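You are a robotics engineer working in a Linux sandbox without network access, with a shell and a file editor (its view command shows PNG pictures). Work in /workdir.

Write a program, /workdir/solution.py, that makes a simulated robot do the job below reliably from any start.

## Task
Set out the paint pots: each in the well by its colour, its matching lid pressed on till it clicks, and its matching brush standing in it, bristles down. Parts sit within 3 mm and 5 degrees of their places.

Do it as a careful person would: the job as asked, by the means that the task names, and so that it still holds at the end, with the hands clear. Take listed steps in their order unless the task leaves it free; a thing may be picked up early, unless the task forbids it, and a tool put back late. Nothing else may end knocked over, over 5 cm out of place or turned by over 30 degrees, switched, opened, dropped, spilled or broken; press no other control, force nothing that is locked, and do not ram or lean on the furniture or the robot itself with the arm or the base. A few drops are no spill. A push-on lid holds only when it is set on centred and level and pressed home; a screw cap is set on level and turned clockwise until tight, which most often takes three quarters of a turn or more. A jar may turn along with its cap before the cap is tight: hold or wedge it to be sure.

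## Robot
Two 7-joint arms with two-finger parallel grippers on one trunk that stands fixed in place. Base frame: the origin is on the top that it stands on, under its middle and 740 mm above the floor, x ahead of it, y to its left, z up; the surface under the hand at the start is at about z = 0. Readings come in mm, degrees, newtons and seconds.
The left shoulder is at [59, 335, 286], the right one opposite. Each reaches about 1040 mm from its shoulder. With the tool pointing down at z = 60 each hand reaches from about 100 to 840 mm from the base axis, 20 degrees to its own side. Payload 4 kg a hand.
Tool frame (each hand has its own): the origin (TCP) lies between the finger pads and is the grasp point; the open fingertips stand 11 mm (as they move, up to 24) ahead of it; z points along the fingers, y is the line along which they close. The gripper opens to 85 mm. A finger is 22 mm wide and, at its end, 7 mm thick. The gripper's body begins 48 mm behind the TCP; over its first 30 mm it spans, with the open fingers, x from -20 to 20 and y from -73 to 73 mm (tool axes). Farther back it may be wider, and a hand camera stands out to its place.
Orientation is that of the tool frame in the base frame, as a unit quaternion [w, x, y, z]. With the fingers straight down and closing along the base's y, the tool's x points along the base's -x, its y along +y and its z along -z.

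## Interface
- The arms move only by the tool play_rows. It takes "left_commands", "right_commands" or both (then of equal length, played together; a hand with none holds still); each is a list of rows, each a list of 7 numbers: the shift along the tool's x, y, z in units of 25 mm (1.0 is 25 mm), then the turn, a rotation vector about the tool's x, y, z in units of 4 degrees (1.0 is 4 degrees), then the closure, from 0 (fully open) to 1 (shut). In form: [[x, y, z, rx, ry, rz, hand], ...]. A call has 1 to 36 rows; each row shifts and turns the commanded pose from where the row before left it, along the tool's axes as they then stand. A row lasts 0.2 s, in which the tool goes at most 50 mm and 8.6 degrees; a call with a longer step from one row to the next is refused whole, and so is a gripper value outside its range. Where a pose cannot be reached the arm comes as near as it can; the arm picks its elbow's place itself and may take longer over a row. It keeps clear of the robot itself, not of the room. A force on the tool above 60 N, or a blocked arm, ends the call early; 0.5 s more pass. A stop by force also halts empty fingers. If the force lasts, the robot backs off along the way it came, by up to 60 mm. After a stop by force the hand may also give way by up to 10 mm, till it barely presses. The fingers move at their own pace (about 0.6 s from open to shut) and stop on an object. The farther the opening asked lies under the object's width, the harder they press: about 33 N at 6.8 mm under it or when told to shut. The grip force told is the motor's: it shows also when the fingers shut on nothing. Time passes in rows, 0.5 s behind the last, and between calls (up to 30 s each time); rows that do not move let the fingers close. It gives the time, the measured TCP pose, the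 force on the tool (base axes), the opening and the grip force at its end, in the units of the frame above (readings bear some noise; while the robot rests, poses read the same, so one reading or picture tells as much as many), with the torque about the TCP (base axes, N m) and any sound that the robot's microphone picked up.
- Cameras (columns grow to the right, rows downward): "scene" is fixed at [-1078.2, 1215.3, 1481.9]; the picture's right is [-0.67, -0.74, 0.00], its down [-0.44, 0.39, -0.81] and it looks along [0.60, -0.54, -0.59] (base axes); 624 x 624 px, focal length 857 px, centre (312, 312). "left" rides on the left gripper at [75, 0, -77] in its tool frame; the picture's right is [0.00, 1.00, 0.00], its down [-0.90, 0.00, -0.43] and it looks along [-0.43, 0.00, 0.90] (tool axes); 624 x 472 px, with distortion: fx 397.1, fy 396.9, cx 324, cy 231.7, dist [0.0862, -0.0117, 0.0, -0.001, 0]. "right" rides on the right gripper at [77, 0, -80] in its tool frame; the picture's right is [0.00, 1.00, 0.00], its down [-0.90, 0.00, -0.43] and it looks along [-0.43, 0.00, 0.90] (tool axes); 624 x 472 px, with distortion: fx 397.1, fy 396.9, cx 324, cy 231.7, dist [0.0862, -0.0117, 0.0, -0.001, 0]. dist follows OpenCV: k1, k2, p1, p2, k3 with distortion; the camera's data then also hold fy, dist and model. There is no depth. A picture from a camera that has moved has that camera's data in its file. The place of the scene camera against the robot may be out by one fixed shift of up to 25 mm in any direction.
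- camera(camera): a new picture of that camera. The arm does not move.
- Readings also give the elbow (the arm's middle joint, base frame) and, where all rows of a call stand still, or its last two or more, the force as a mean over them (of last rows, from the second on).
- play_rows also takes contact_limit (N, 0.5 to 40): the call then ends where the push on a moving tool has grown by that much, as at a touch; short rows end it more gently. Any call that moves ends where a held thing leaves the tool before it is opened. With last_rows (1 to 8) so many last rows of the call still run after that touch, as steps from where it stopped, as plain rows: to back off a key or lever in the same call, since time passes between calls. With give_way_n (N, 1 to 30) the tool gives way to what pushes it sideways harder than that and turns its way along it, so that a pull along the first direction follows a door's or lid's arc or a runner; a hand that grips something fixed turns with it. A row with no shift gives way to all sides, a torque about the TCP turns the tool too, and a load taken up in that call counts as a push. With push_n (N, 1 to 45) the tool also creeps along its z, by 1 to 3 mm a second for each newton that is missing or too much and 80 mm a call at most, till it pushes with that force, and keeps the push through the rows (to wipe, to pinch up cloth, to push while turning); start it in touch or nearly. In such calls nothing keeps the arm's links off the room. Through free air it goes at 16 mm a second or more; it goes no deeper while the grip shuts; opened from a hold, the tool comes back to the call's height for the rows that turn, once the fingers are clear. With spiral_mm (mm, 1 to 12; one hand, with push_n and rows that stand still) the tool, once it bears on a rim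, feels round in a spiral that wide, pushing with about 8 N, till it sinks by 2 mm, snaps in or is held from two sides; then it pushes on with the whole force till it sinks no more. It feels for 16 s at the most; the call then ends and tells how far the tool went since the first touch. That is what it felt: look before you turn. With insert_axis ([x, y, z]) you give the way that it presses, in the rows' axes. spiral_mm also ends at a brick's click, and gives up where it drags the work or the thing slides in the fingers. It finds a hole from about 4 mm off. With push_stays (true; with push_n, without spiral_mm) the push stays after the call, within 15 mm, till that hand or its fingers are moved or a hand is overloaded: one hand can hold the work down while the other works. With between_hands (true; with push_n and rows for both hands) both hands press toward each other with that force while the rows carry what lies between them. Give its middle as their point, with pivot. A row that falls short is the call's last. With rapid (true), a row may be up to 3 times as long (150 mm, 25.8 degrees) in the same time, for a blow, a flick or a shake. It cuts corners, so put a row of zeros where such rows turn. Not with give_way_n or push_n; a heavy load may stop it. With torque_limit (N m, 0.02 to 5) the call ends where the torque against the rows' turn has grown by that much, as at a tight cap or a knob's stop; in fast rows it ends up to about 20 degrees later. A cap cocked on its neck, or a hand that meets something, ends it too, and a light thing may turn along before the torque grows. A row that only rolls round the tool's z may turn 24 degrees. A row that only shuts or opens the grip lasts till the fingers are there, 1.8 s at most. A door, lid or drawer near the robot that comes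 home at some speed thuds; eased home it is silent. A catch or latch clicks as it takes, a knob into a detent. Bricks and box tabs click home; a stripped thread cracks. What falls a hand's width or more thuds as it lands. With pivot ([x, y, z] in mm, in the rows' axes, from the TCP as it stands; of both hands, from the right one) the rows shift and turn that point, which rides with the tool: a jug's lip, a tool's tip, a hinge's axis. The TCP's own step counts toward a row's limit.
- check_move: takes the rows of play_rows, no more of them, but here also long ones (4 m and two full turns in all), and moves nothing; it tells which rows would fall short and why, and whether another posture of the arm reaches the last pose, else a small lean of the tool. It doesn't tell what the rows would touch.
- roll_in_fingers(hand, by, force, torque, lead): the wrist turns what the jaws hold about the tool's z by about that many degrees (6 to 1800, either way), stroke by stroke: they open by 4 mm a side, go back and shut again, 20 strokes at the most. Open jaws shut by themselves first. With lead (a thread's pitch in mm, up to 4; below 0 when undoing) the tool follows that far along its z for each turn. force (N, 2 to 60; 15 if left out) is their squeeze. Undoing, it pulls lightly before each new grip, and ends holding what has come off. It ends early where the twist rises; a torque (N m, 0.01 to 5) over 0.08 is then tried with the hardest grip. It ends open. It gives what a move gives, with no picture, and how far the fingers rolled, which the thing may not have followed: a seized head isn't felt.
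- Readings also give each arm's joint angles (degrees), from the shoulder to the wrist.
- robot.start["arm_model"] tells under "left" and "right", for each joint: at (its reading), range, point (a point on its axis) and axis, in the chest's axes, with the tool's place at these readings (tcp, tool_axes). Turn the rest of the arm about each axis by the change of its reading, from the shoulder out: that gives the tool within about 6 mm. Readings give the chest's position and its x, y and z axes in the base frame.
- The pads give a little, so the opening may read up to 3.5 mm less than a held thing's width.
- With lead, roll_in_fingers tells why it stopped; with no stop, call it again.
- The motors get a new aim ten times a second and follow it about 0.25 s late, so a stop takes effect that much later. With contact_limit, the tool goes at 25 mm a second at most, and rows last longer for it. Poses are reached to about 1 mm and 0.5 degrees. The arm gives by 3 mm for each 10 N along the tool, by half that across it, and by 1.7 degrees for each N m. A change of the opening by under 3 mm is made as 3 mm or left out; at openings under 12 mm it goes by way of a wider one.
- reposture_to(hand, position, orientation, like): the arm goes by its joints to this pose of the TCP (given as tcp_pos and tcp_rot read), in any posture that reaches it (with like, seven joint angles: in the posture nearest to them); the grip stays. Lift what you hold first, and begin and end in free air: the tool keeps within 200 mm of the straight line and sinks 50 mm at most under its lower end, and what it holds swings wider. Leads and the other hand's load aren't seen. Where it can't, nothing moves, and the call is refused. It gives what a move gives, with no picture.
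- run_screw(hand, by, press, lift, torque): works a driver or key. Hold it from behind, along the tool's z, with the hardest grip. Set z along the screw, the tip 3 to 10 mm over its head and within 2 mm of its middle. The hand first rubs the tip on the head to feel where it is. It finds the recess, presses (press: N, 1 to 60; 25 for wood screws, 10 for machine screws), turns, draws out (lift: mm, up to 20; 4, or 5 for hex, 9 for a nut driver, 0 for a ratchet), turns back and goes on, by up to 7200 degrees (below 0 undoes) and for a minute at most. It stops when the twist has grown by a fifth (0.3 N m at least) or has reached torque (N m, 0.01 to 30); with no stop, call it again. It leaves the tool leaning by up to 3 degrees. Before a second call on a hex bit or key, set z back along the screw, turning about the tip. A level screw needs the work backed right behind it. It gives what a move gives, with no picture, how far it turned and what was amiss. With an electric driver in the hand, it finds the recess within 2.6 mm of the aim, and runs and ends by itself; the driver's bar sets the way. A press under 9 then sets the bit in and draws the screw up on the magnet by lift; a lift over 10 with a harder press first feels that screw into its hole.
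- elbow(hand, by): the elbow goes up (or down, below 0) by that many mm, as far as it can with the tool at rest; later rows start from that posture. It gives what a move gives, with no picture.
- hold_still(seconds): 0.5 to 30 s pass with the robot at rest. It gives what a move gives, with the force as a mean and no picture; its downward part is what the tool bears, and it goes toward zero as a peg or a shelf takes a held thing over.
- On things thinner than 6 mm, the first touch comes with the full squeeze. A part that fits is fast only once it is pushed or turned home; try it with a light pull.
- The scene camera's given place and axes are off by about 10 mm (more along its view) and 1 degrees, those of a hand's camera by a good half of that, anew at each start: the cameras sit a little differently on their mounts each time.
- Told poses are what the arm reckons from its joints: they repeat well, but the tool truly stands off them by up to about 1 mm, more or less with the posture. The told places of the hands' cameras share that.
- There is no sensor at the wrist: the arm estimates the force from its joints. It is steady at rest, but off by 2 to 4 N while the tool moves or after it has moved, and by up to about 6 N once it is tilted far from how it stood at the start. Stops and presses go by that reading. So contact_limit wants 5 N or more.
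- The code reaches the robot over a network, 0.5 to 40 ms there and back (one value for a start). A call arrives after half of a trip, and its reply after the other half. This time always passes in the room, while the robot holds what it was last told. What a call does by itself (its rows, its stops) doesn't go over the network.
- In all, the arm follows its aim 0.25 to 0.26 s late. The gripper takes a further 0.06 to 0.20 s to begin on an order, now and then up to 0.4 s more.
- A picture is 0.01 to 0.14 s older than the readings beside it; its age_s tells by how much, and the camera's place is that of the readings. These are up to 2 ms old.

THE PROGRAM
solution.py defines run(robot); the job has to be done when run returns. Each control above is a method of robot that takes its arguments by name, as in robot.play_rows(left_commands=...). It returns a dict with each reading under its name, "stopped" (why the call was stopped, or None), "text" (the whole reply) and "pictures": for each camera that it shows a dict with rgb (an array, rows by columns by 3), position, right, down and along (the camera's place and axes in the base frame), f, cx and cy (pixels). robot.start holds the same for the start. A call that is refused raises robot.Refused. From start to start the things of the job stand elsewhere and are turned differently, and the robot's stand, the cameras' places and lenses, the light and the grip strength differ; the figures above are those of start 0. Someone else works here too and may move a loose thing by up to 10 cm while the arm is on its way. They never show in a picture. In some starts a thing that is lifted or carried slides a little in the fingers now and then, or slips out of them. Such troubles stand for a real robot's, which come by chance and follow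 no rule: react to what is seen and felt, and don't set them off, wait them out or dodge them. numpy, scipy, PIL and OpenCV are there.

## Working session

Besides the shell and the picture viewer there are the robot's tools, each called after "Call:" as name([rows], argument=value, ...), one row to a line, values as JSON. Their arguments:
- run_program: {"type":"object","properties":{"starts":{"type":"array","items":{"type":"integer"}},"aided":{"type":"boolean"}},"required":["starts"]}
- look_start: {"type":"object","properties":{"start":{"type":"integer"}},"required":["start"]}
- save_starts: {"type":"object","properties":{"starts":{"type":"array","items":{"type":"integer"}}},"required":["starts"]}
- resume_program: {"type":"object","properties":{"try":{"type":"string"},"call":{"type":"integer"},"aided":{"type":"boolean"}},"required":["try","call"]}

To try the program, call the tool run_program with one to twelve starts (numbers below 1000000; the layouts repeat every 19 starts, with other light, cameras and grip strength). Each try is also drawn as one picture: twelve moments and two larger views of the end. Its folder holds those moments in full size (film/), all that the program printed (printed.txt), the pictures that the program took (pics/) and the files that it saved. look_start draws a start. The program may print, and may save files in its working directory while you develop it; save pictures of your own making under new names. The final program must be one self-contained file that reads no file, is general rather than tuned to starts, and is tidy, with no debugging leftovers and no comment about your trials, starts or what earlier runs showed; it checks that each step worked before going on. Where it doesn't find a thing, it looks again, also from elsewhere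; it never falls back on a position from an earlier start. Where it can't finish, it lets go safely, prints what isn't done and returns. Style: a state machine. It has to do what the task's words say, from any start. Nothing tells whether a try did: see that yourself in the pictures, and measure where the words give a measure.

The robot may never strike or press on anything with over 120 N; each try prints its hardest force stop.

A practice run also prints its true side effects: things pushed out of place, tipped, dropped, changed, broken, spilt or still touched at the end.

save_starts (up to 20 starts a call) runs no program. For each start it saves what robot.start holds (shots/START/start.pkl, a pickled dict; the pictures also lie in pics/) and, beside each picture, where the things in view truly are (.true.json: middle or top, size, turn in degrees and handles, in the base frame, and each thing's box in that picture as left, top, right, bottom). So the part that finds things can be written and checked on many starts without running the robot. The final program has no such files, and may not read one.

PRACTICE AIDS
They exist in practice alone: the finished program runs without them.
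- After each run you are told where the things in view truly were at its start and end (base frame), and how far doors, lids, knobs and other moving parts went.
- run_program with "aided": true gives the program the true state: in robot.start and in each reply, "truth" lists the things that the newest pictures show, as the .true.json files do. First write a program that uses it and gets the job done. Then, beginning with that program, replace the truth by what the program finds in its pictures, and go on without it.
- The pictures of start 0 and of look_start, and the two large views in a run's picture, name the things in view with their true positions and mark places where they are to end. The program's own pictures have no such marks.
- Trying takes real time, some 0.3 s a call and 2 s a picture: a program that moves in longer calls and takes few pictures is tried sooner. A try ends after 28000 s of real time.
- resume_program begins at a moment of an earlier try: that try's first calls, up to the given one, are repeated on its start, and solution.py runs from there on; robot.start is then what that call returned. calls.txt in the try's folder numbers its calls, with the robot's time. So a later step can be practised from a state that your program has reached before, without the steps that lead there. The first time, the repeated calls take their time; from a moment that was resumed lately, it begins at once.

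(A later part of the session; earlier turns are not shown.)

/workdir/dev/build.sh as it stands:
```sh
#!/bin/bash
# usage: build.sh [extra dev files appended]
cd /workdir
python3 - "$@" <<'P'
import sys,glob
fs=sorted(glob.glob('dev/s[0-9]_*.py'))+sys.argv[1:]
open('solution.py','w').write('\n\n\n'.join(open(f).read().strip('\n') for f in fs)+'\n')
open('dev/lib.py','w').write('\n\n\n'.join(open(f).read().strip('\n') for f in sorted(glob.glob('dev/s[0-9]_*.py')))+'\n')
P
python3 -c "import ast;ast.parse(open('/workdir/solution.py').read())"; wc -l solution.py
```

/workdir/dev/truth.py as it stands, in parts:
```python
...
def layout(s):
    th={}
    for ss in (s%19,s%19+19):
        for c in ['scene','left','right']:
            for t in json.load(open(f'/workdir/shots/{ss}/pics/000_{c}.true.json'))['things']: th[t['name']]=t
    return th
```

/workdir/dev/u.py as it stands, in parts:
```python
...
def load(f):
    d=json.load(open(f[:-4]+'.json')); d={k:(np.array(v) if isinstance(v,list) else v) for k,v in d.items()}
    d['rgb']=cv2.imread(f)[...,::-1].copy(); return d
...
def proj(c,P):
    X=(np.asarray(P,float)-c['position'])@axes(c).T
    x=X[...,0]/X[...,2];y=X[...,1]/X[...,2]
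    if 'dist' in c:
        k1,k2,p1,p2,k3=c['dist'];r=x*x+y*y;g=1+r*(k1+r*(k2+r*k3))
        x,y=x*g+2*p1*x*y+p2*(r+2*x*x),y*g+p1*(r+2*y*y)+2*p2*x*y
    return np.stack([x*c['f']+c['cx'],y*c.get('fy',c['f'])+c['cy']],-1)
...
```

View /workdir/v/a.png

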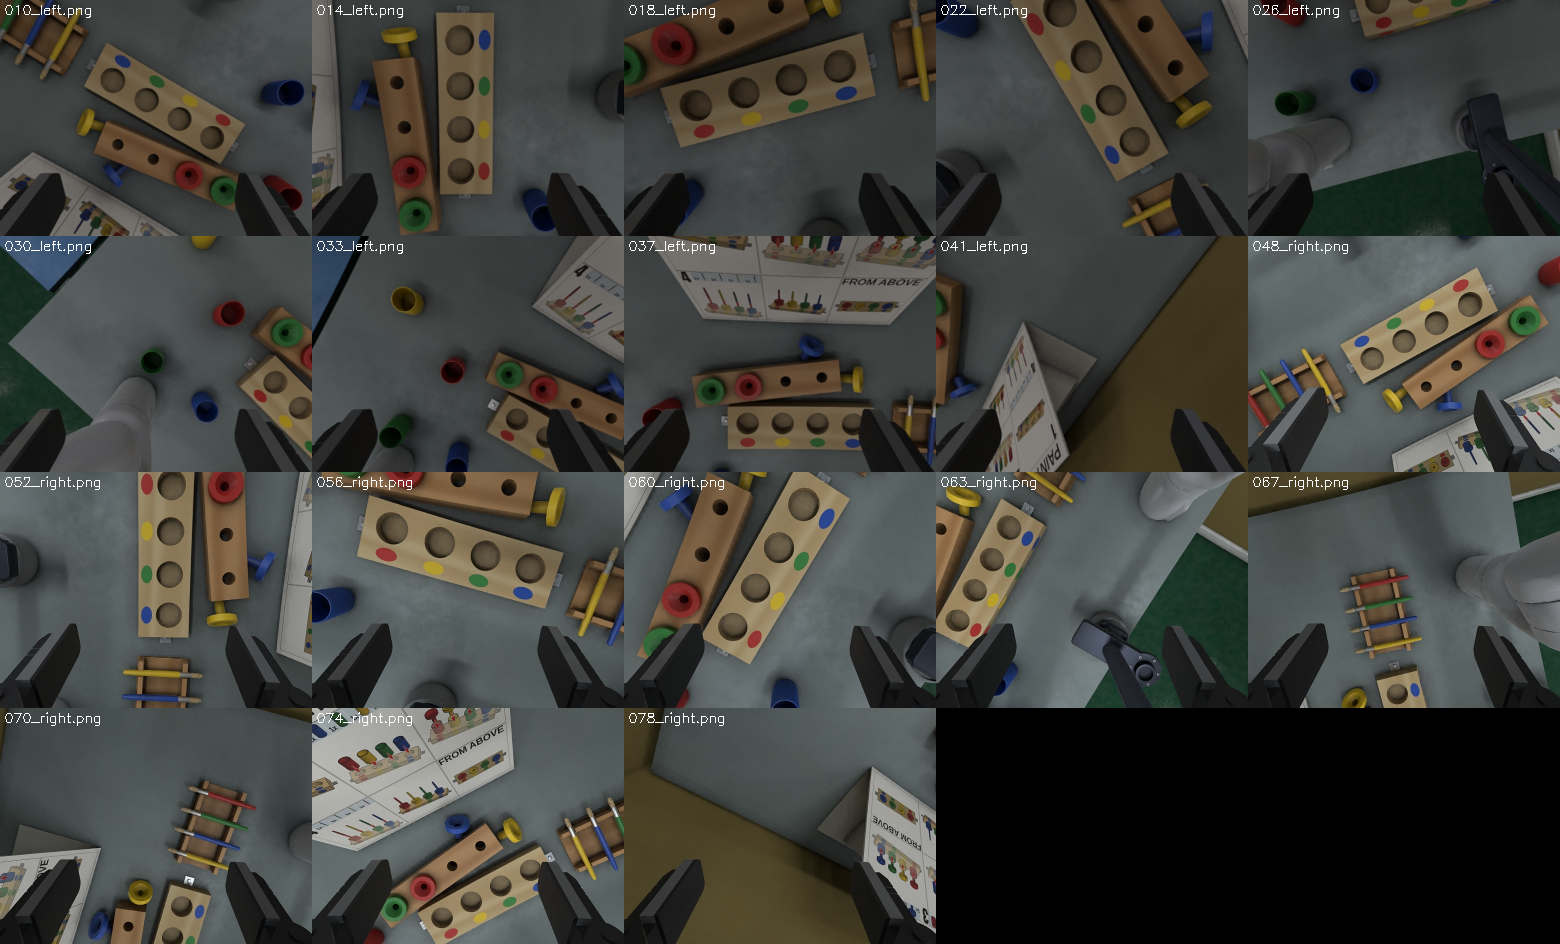

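```bash
cd /workdir; sed -i "/print(h,tag,t,yw/d" dev/c1.py; dev/build.sh dev/c1.py; python3 dev/fake.py $(seq 0 38) | sort | uniq -c | sort -k3 -n | tail -3
```

```text
676 solution.py
      1 cpu 0.4793429374694824
      1 cpu 0.4897429943084717
      1 cpu 0.508995771408081
```

Call:
run_program(starts=[1,2,3,4,5,6,8,9,10], aided=true)

```text
start 1: the program ran to its end; ended at 113 s after 62 calls; force stops 0; side effects: none; picture: runs/008_start1/film.png
truly, at the start (base frame, mm): red paint pot middle [364.0, 212.0, 30.0], turned -16.0 degrees; red chubby brush middle [296.0, -470.0, 24.0], turned -98.0 degrees; yellow chubby brush middle [317.0, -321.0, 24.0], turned -98.0 degrees; green paint pot middle [208.0, 361.0, 30.0], turned -108.0 degrees; green chubby brush middle [303.0, -420.0, 24.0], turned -98.0 degrees; blue paint pot middle [175.0, 162.0, 30.0], turned -19.0 degrees; blue chubby brush middle [310.0, -372.0, 24.0], turned -98.0 degrees; red funnel lid middle [392.0, -54.0, 20.0], turned -106.0 degrees; yellow funnel lid middle [318.0, -224.0, 29.0], turned -93.0 degrees; green funnel lid middle [305.0, 103.0, 29.0], turned -172.0 degrees; blue funnel lid middle [323.0, -144.0, 29.0], turned -93.0 degrees; leaflet middle [533.0, -79.0, 133.0], turned -90.0 degrees; brush rest middle [306.0, -396.0, 13.0], turned -98.0 degrees; lid block middle [325.0, -104.0, 19.0], turned -93.0 degrees
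truly, at the end (base frame, mm): red paint pot middle [364.0, 212.0, 30.0], turned -16.0 degrees; green paint pot middle [208.0, 361.0, 30.0], turned -108.0 degrees; red funnel lid middle [392.0, -54.0, 20.0], turned -106.0 degrees; leaflet middle [533.0, -79.0, 133.0], turned -90.0 degrees

start 2: the program ran to its end; ended at 102 s after 60 calls; force stops 0; side effects: none; picture: runs/008_start2/film.png
truly, at the start (base frame, mm): red paint pot middle [486.0, 256.0, 30.0], turned -48.0 degrees; red chubby brush middle [294.0, -406.0, 24.0], turned -60.0 degrees; yellow paint pot middle [395.0, 317.0, 30.0], turned 131.0 degrees; yellow chubby brush middle [220.0, -275.0, 24.0], turned -60.0 degrees; green paint pot middle [193.0, 411.0, 30.0], turned -43.0 degrees; green chubby brush middle [269.0, -362.0, 24.0], turned -60.0 degrees; blue paint pot middle [265.0, 251.0, 30.0], turned -147.0 degrees; blue chubby brush middle [246.0, -320.0, 24.0], turned -60.0 degrees; red funnel lid middle [432.0, 10.0, 29.0], turned -78.0 degrees; yellow funnel lid middle [476.0, -213.0, 20.0], turned 107.0 degrees; green funnel lid middle [477.0, 104.0, 20.0], turned -103.0 degrees; blue funnel lid middle [449.0, -68.0, 29.0], turned -78.0 degrees; lid block middle [441.0, -29.0, 19.0], turned -78.0 degrees; leaflet middle [653.0, -61.0, 133.0], turned -84.0 degrees; brush rest middle [258.0, -341.0, 13.0], turned -60.0 degrees
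truly, at the end (base frame, mm): red paint pot middle [486.0, 256.0, 30.0], turned -48.0 degrees; red chubby brush middle [294.0, -406.0, 24.0], turned -60.0 degrees; yellow paint pot middle [395.0, 317.0, 30.0], turned 131.0 degrees; yellow chubby brush middle [220.0, -275.0, 24.0], turned -60.0 degrees; green paint pot middle [193.0, 411.0, 30.0], turned -43.0 degrees; green chubby brush middle [269.0, -362.0, 24.0], turned -60.0 degrees; blue paint pot middle [265.0, 251.0, 30.0], turned -147.0 degrees; blue chubby brush middle [246.0, -320.0, 24.0], turned -60.0 degrees; red funnel lid middle [432.0, 10.0, 29.0], turned -78.0 degrees; yellow funnel lid middle [476.0, -213.0, 20.0], turned 107.0 degrees; green funnel lid middle [477.0, 104.0, 20.0], turned -103.0 degrees; blue funnel lid middle [449.0, -68.0, 29.0], turned -78.0 degrees; leaflet middle [653.0, -61.0, 133.0], turned -84.0 degrees

start 3: the program ran to its end; ended at 102 s after 60 calls; force stops 0; side effects: none; picture: runs/008_start3/film.png
truly, at the start (base frame, mm): red paint pot middle [427.0, 255.0, 30.0], turned -28.0 degrees; red chubby brush middle [229.0, -357.0, 24.0], turned -85.0 degrees; yellow paint pot middle [377.0, 406.0, 30.0], turned -151.0 degrees; yellow chubby brush middle [215.0, -207.0, 24.0], turned -85.0 degrees; green paint pot middle [275.0, 420.0, 30.0], turned -122.0 degrees; green chubby brush middle [224.0, -307.0, 24.0], turned -85.0 degrees; blue paint pot middle [212.0, 306.0, 30.0], turned -21.0 degrees; blue chubby brush middle [220.0, -259.0, 24.0], turned -85.0 degrees; red funnel lid middle [430.0, 60.0, 29.0], turned -90.0 degrees; yellow funnel lid middle [408.0, -180.0, 23.0], turned -167.0 degrees; green funnel lid middle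 [430.0, 140.0, 29.0], turned -90.0 degrees; blue funnel lid middle [430.0, -20.0, 29.0], turned -90.0 degrees; lid block middle [430.0, 20.0, 19.0], turned -90.0 degrees; leaflet middle [645.0, 9.0, 133.0], turned -98.0 degrees; brush rest middle [222.0, -283.0, 13.0], turned -85.0 degrees
truly, at the end (base frame, mm): red paint pot middle [427.0, 255.0, 30.0], turned -28.0 degrees; red chubby brush middle [229.0, -357.0, 24.0], turned -85.0 degrees; yellow paint pot middle [377.0, 406.0, 30.0], turned -151.0 degrees; yellow chubby brush middle [215.0, -207.0, 24.0], turned -85.0 degrees; green paint pot middle [275.0, 420.0, 30.0], turned -122.0 degrees; green chubby brush middle [224.0, -307.0, 24.0], turned -85.0 degrees; blue paint pot middle [212.0, 306.0, 30.0], turned -21.0 degrees; blue chubby brush middle [220.0, -259.0, 24.0], turned -85.0 degrees; red funnel lid middle [430.0, 60.0, 29.0], turned -90.0 degrees; yellow funnel lid middle [408.0, -180.0, 23.0], turned -167.0 degrees; green funnel lid middle [430.0, 140.0, 29.0], turned -90.0 degrees; blue funnel lid middle [430.0, -20.0, 29.0], turned -90.0 degrees

start 4: the program ran to its end; ended at 109 s after 61 calls; force stops 0; side effects: none; picture: runs/008_start4/film.png
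truly, at the start (base frame, mm): red paint pot middle [354.0, 84.0, 30.0], turned -99.0 degrees; red chubby brush middle [293.0, -577.0, 24.0], turned -118.0 degrees; yellow paint pot middle [225.0, 301.0, 30.0], turned 85.0 degrees; yellow chubby brush middle [363.0, -445.0, 24.0], turned -118.0 degrees; green paint pot middle [55.0, 194.0, 30.0], turned 141.0 degrees; green chubby brush middle [316.0, -533.0, 24.0], turned -118.0 degrees; blue chubby brush middle [339.0, -491.0, 24.0], turned -118.0 degrees; red funnel lid middle [452.0, -91.0, 29.0], turned -90.0 degrees; yellow funnel lid middle [451.0, -251.0, 29.0], turned -90.0 degrees; green funnel lid middle [446.0, 62.0, 20.0], turned -136.0 degrees; blue funnel lid middle [451.0, -171.0, 29.0], turned -90.0 degrees; lid block middle [451.0, -131.0, 19.0], turned -90.0 degrees; brush rest middle [328.0, -512.0, 13.0], turned -118.0 degrees; leaflet middle [653.0, -198.0, 133.0], turned -94.0 degrees
truly, at the end (base frame, mm): red paint pot middle [354.0, 84.0, 30.0], turned -99.0 degrees; red chubby brush middle [293.0, -577.0, 24.0], turned -118.0 degrees; yellow paint pot middle [225.0, 301.0, 30.0], turned 85.0 degrees; yellow chubby brush middle [363.0, -445.0, 24.0], turned -118.0 degrees; green paint pot middle [55.0, 194.0, 30.0], turned 141.0 degrees; green chubby brush middle [316.0, -533.0, 24.0], turned -118.0 degrees; blue paint pot middle [166.0, -54.0, 30.0], turned 145.0 degrees; blue chubby brush middle [339.0, -491.0, 24.0], turned -118.0 degrees; red funnel lid middle [452.0, -91.0, 29.0], turned -90.0 degrees; yellow funnel lid middle [451.0, -251.0, 29.0], turned -90.0 degrees; green funnel lid middle [446.0, 62.0, 20.0], turned -136.0 degrees; blue funnel lid middle [451.0, -171.0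, 29.0], turned -90.0 degrees; leaflet middle [653.0, -198.0, 133.0], turned -94.0 degrees; lid block middle [451.0, -131.0, 19.0], turned -90.0 degrees

start 5: the program ran to its end; ended at 103 s after 61 calls; force stops 0; side effects: none; picture: runs/008_start5/film.png
truly, at the start (base frame, mm): red paint pot middle [387.0, 145.0, 30.0], turned 162.0 degrees; red chubby brush middle [188.0, -423.0, 24.0], turned -122.0 degrees; yellow paint pot middle [237.0, 248.0, 30.0], turned -31.0 degrees; yellow chubby brush middle [267.0, -295.0, 24.0], turned -122.0 degrees; green paint pot middle [247.0, 365.0, 30.0], turned 46.0 degrees; green chubby brush middle [214.0, -380.0, 24.0], turned -122.0 degrees; blue paint pot middle [140.0, 51.0, 30.0], turned 93.0 degrees; blue chubby brush middle [240.0, -339.0, 24.0], turned -122.0 degrees; red funnel lid middle [384.0, -9.0, 28.0], turned -113.0 degrees; yellow funnel lid middle [384.0, -142.0, 28.0], turned 6.0 degrees; green funnel lid middle [493.0, 61.0, 20.0], turned -139.0 degrees; blue funnel lid middle [476.0, -71.0, 28.0], turned -35.0 degrees; lid block middle [430.0, -80.0, 19.0], turned -90.0 degrees; leaflet middle [666.0, -146.0, 133.0], turned -91.0 degrees; brush rest middle [227.0, -359.0, 13.0], turned -122.0 degrees
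truly, at the end (base frame, mm): red paint pot middle [387.0, 145.0, 30.0], turned 162.0 degrees; red chubby brush middle [188.0, -423.0, 24.0], turned -122.0 degrees; yellow paint pot middle [237.0, 248.0, 30.0], turned -31.0 degrees; yellow chubby brush middle [267.0, -295.0, 24.0], turned -122.0 degrees; green paint pot middle [247.0, 365.0, 30.0], turned 46.0 degrees; green chubby brush middle [214.0, -380.0, 24.0], turned -122.0 degrees; blue paint pot middle [140.0, 51.0, 30.0], turned 93.0 degrees; blue chubby brush middle [240.0, -339.0, 24.0], turned -122.0 degrees; red funnel lid middle [384.0, -9.0, 28.0], turned -113.0 degrees; yellow funnel lid middle [384.0, -142.0, 28.0], turned 6.0 degrees; green funnel lid middle [493.0, 61.0, 20.0], turned -139.0 degrees; blue funnel lid middle [476.0, -71.0, 28.0], turned -35.0 degrees; leaflet middle [666.0, -146.0, 133.0], turned -91.0 degrees

start 6: the program ran to its end; ended at 110 s after 61 calls; force stops 0; side effects: none; picture: runs/008_start6/film.png
truly, at the start (base frame, mm): red paint pot middle [440.0, 48.0, 30.0], turned 121.0 degrees; red chubby brush middle [249.0, -552.0, 24.0], turned -55.0 degrees; yellow paint pot middle [451.0, 142.0, 30.0], turned -113.0 degrees; yellow chubby brush middle [163.0, -429.0, 24.0], turned -55.0 degrees; green paint pot middle [268.0, 299.0, 30.0], turned -155.0 degrees; green chubby brush middle [220.0, -511.0, 24.0], turned -55.0 degrees; blue paint pot middle [171.0, 136.0, 30.0], turned -82.0 degrees; blue chubby brush middle [193.0, -471.0, 24.0], turned -55.0 degrees; red funnel lid middle [461.0, -200.0, 29.0], turned -93.0 degrees; yellow funnel lid middle [453.0, -360.0, 29.0], turned -93.0 degrees; green funnel lid middle [466.0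, -120.0, 29.0], turned -93.0 degrees; blue funnel lid middle [457.0, -280.0, 29.0], turned -93.0 degrees; lid block middle [459.0, -240.0, 19.0], turned -93.0 degrees; leaflet middle [648.0, -148.0, 133.0], turned -96.0 degrees; brush rest middle [207.0, -491.0, 13.0], turned -55.0 degrees
truly, at the end (base frame, mm): red paint pot middle [440.0, 48.0, 30.0], turned 121.0 degrees; red chubby brush middle [249.0, -552.0, 24.0], turned -55.0 degrees; yellow paint pot middle [451.0, 142.0, 30.0], turned -113.0 degrees; yellow chubby brush middle [163.0, -429.0, 24.0], turned -55.0 degrees; green chubby brush middle [220.0, -511.0, 24.0], turned -55.0 degrees; blue chubby brush middle [193.0, -471.0, 24.0], turned -55.0 degrees; red funnel lid middle [461.0, -200.0, 29.0], turned -93.0 degrees; yellow funnel lid middle [453.0, -360.0, 29.0], turned -93.0 degrees; green funnel lid middle [466.0, -120.0, 29.0], turned -93.0 degrees; blue funnel lid middle [457.0, -280.0, 29.0], turned -93.0 degrees; leaflet middle [648.0, -148.0, 133.0], turned -96.0 degrees; lid block middle [459.0, -240.0, 19.0], turned -93.0 degrees

start 8: the program ran to its end; ended at 102 s after 60 calls; force stops 0; side effects: none; picture: runs/008_start8/film.png
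truly, at the start (base frame, mm): red paint pot middle [399.0, 241.0, 30.0], turned 92.0 degrees; red chubby brush middle [225.0, -406.0, 24.0], turned -117.0 degrees; yellow paint pot middle [358.0, 414.0, 30.0], turned -137.0 degrees; yellow chubby brush middle [293.0, -272.0, 24.0], turned -117.0 degrees; green paint pot middle [196.0, 380.0, 30.0], turned -61.0 degrees; green chubby brush middle [248.0, -361.0, 24.0], turned -117.0 degrees; blue paint pot middle [172.0, 201.0, 30.0], turned 102.0 degrees; blue chubby brush middle [270.0, -318.0, 24.0], turned -117.0 degrees; red funnel lid middle [410.0, 64.0, 29.0], turned -94.0 degrees; yellow funnel lid middle [451.0, -244.0, 23.0], turned 32.0 degrees; green funnel lid middle [416.0, 144.0, 29.0], turned -94.0 degrees; blue funnel lid middle [457.0, -93.0, 20.0], turned -139.0 degrees; lid block middle [408.0, 24.0, 19.0], turned -94.0 degrees; leaflet middle [631.0, -74.0, 133.0], turned -90.0 degrees; brush rest middle [259.0, -340.0, 13.0], turned -117.0 degrees
truly, at the end (base frame, mm): red paint pot middle [399.0, 241.0, 30.0], turned 92.0 degrees; yellow paint pot middle [358.0, 414.0, 30.0], turned -137.0 degrees; yellow chubby brush middle [293.0, -272.0, 24.0], turned -117.0 degrees; green paint pot middle [196.0, 380.0, 30.0], turned -61.0 degrees; green chubby brush middle [248.0, -361.0, 24.0], turned -117.0 degrees; blue paint pot middle [172.0, 201.0, 30.0], turned 102.0 degrees; blue chubby brush middle [270.0, -318.0, 24.0], turned -117.0 degrees; red funnel lid middle [410.0, 64.0, 29.0], turned -94.0 degrees; yellow funnel lid middle [451.0, -244.0, 23.0], turned 32.0 degrees; green funnel lid middle [416.0, 144.0, 29.0], turned -94.0 degrees; blue funnel lid middle [457.0, -93.0,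 20.0], turned -139.0 degrees; leaflet middle [631.0, -74.0, 133.0], turned -90.0 degrees

start 9: the program ran to its end; ended at 104 s after 60 calls; force stops 0; side effects: none; picture: runs/008_start9/film.png
truly, at the start (base frame, mm): red paint pot middle [464.0, 256.0, 30.0], turned -83.0 degrees; yellow paint pot middle [406.0, 381.0, 30.0], turned -132.0 degrees; yellow chubby brush middle [298.0, -268.0, 24.0], turned -120.0 degrees; green paint pot middle [361.0, 297.0, 30.0], turned -86.0 degrees; green chubby brush middle [248.0, -355.0, 24.0], turned -120.0 degrees; blue paint pot middle [136.0, 150.0, 30.0], turned -50.0 degrees; blue chubby brush middle [272.0, -313.0, 24.0], turned -120.0 degrees; red funnel lid middle [415.0, 46.0, 29.0], turned -88.0 degrees; yellow funnel lid middle [472.0, -182.0, 23.0], turned 167.0 degrees; green funnel lid middle [479.0, 138.0, 20.0], turned 79.0 degrees; blue funnel lid middle [479.0, -72.0, 20.0], turned -106.0 degrees; lid block middle [416.0, 6.0, 19.0], turned -88.0 degrees; brush rest middle [260.0, -334.0, 13.0], turned -120.0 degrees; leaflet middle [672.0, 32.0, 133.0], turned -92.0 degrees
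truly, at the end (base frame, mm): red paint pot middle [464.0, 256.0, 30.0], turned -83.0 degrees; red chubby brush middle [223.0, -398.0, 24.0], turned -120.0 degrees; yellow paint pot middle [406.0, 381.0, 30.0], turned -132.0 degrees; yellow chubby brush middle [298.0, -268.0, 24.0], turned -120.0 degrees; green paint pot middle [361.0, 297.0, 30.0], turned -86.0 degrees; green chubby brush middle [248.0, -355.0, 24.0], turned -120.0 degrees; blue paint pot middle [136.0, 150.0, 30.0], turned -50.0 degrees; blue chubby brush middle [272.0, -313.0, 24.0], turned -120.0 degrees; red funnel lid middle [415.0, 46.0, 29.0], turned -88.0 degrees; yellow funnel lid middle [472.0, -182.0, 23.0], turned 167.0 degrees; green funnel lid middle [479.0, 138.0, 20.0], turned 79.0 degrees; blue funnel lid middle [479.0, -72.0, 20.0], turned -106.0 degrees

start 10: the program ran to its end; ended at 102 s after 60 calls; force stops 0; side effects: none; picture: runs/008_start10/film.png
truly, at the start (base frame, mm): red paint pot middle [300.0, 283.0, 30.0], turned -163.0 degrees; red chubby brush middle [244.0, -368.0, 24.0], turned -75.0 degrees; yellow paint pot middle [368.0, 378.0, 30.0], turned 54.0 degrees; yellow chubby brush middle [204.0, -224.0, 24.0], turned -75.0 degrees; green paint pot middle [87.0, 443.0, 30.0], turned 58.0 degrees; green chubby brush middle [231.0, -320.0, 24.0], turned -75.0 degrees; blue paint pot middle [79.0, 197.0, 30.0], turned 82.0 degrees; blue chubby brush middle [218.0, -274.0, 24.0], turned -74.0 degrees; red funnel lid middle [362.0, 100.0, 29.0], turned -95.0 degrees; yellow funnel lid middle [412.0, -69.0, 20.0], turned -154.0 degrees; green funnel lid middle [400.0, 273.0, 23.0], turned 28.0 degrees; blue funnel lid middle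 [355.0, 20.0, 29.0], turned -95.0 degrees; leaflet middle [587.0, 179.0, 133.0], turned -93.0 degrees; lid block middle [358.0, 60.0, 19.0], turned -95.0 degrees; brush rest middle [224.0, -297.0, 13.0], turned -75.0 degrees
truly, at the end (base frame, mm): red paint pot middle [300.0, 283.0, 30.0], turned -163.0 degrees; red chubby brush middle [244.0, -368.0, 24.0], turned -75.0 degrees; yellow paint pot middle [368.0, 378.0, 30.0], turned 54.0 degrees; yellow chubby brush middle [204.0, -224.0, 24.0], turned -75.0 degrees; green paint pot middle [87.0, 443.0, 30.0], turned 58.0 degrees; green chubby brush middle [231.0, -320.0, 24.0], turned -75.0 degrees; blue chubby brush middle [218.0, -274.0, 24.0], turned -74.0 degrees; red funnel lid middle [362.0, 100.0, 29.0], turned -95.0 degrees; yellow funnel lid middle [412.0, -69.0, 20.0], turned -154.0 degrees; green funnel lid middle [400.0, 273.0, 23.0], turned 28.0 degrees; blue funnel lid middle [355.0, 20.0, 29.0], turned -95.0 degrees
```

```bash
cd /workdir
cat > dev/t3.py <<'E'
exec(open('dev/u.py').read())
from truth import layout
import colorsys
rows=[]
for d in sorted(glob.glob('runs/00[78]_start*')):
    s=int(d.split('start')[1]); th=layout(s); sh=pickle.load(open(d+'/shots.pkl','rb'))
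    for h in ('left','right'):
        ims=[x['shot'] for x in sh if x['hand']==h]
        px=np.vstack([c['rgb'][:290:4,::4].reshape(-1,3) for c in ims[:1]]).astype(float)
        sat=1-px.min(1)/(px.max(1)+1); m=np.median(px[sat<.3],0)
        acc={}
        for c in ims:
            im=c['rgb']/m*100; hsv=cv2.cvtColor(cv2.GaussianBlur(im.astype(np.float32),(0,0),1),cv2.COLOR_RGB2HSV)
            for n,t in th.items():
                if 'brush rest' in n or 'leaf' in n or 'block' in n or 'pot' in n or 'lid' in n:
                    u=proj(c,np.array(t['centre'])); 
                    if not(30<u[0]<590 and 30<u[1]<270): continue
                    p=hsv[int(u[1])-14:int(u[1])+14,int(u[0])-14:int(u[0])+14].reshape(-1,3)
                    k=n.split()[0]; 
                    if k!='leaflet': p=p[p[:,1]>.35]
                    acc.setdefault(k,[]).append(p)
        o=''
        for k in ('red','yellow','green','blue','lid','brush','leaflet'):
            if k in acc:
                p=np.vstack(acc[k]); hh=(p[:,0]+30)%360-30
                if len(p): o+=' %s %d..%d s%.2f v%d'%(k[0:2],*np.percentile(hh,[25,75]),np.median(p[:,1]),np.median(p[:,2]))
        print(s,h[0],m.astype(int),o)
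E
python3 dev/t3.py
```

```text
0 l [93 91 87]  re 0..2 s0.77 v102 ye 40..42 s0.86 v88 gr 115..119 s0.50 v62 bl 225..228 s0.66 v105 li 25..26 s0.51 v133 le 25..103 s0.30 v121
0 r [81 92 96]  re 0..1 s0.79 v85 ye 42..43 s0.83 v177 gr 121..122 s0.52 v97 bl 223..225 s0.79 v76 li 24..25 s0.52 v136 br 24..25 s0.47 v109 le 26..51 s0.27 v154
7 l [64 68 68]  re 0..1 s0.77 v60 ye 40..42 s0.78 v109 gr 118..121 s0.60 v51 bl 224..229 s0.69 v64 li 25..26 s0.58 v110 br 27..227 s0.60 v109 le 28..33 s0.29 v120
7 r [ 95 104 104]  re 0..1 s0.77 v109 ye 41..42 s0.75 v142 gr 120..121 s0.52 v82 bl 226..229 s0.56 v85 li 24..25 s0.53 v124 br 24..25 s0.43 v102 le 12..33 s0.20 v148
1 l [ 92 102 104]  re 0..0 s0.67 v100 ye 41..44 s0.87 v96 gr 122..126 s0.50 v60 bl 224..228 s0.77 v68 li 25..26 s0.48 v145 le 25..35 s0.24 v152
1 r [108 118 118]  re 0..1 s0.66 v92 ye 41..43 s0.80 v153 gr 116..119 s0.45 v65 bl 224..229 s0.79 v69 li 25..25 s0.51 v122 br 25..25 s0.50 v86 le 24..37 s0.30 v133
10 l [ 95 101  98]  re 0..1 s0.80 v42 ye 39..42 s0.79 v89 gr 119..121 s0.57 v58 bl 224..228 s0.70 v65 li 23..24 s0.51 v95 le 26..36 s0.27 v134
10 r [88 93 93]  re 0..1 s0.77 v106 ye 40..43 s0.74 v135 bl 224..227 s0.71 v96 li 23..24 s0.51 v128 br 23..24 s0.45 v98 le 16..52 s0.24 v153
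2 l [113 117 112]  re 0..1 s0.78 v84 ye 39..43 s0.78 v103 gr 116..121 s0.49 v65 bl 224..227 s0.70 v92 li 2..24 s0.52 v114
2 r [105 104  96]  re 0..2 s0.80 v103 ye 41..44 s0.80 v120 gr 113..117 s0.45 v58 bl 225..228 s0.70 v79 li 24..25 s0.52 v107 br 25..26 s0.47 v101 le 13..40 s0.20 v135
3 l [91 95 93]  re 0..1 s0.77 v102 ye 40..43 s0.85 v91 gr 118..122 s0.52 v66 bl 224..228 s0.74 v80 li 23..24 s0.53 v111 le 8..28 s0.13 v152
3 r [ 95 100 102]  re 0..1 s0.78 v105 ye 41..43 s0.87 v123 gr 118..122 s0.55 v74 bl 224..225 s0.75 v90 li 23..25 s0.52 v104 br 26..229 s0.53 v111 le 27..32 s0.26 v135
4 l [112 116 109]  re 0..2 s0.80 v47 ye 39..43 s0.85 v71 gr 113..120 s0.48 v58 bl 225..229 s0.72 v43 li 10..25 s0.54 v111
4 r [93 96 91]  re 1..1 s0.77 v56 ye 42..43 s0.87 v131 gr 114..118 s0.50 v85 bl 225..229 s0.71 v47 li 17..25 s0.56 v106 br 26..26 s0.53 v89 le 22..34 s0.25 v138
5 l [90 91 85]  re 0..2 s0.80 v86 ye 40..43 s0.88 v107 gr 115..121 s0.51 v53 bl 225..229 s0.68 v67 li 26..26 s0.54 v136
5 r [95 97 89]  re 0..2 s0.73 v103 ye 42..43 s0.84 v142 gr 115..119 s0.47 v66 bl 225..229 s0.66 v75 li 24..25 s0.53 v137 br 24..25 s0.47 v101
6 l [105 109 108]  re 0..1 s0.76 v75 ye 40..43 s0.84 v75 gr 118..120 s0.56 v55 bl 227..230 s0.72 v32 li 2..25 s0.56 v120
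6 r [129 136 135]  re 0..1 s0.75 v77 ye 40..43 s0.83 v99 gr 118..120 s0.49 v71 bl 225..228 s0.70 v72 li 0..24 s0.63 v110 br 25..26 s0.51 v78
8 l [ 93 100 102]  re 0..1 s0.74 v92 ye 40..43 s0.83 v74 gr 120..122 s0.55 v31 bl 225..229 s0.66 v72 li 25..25 s0.53 v118 le 25..29 s0.29 v140
8 r [ 93 100 100]  re 0..2 s0.75 v104 ye 42..43 s0.79 v163 gr 119..122 s0.50 v71 bl 227..230 s0.84 v36 li 23..25 s0.54 v130 br 24..25 s0.48 v104 le 26..30 s0.29 v147
9 l [98 98 93]  re 0..2 s0.78 v83 ye 40..43 s0.83 v84 gr 114..118 s0.49 v59 bl 226..230 s0.62 v59 li 25..26 s0.55 v116
9 r [89 92 90]  re 0..1 s0.77 v114 ye 41..43 s0.81 v155 gr 115..118 s0.48 v53 bl 225..229 s0.61 v70 li 25..26 s0.55 v124 br 25..26 s0.48 v104 le 12..33 s0.11 v152
```

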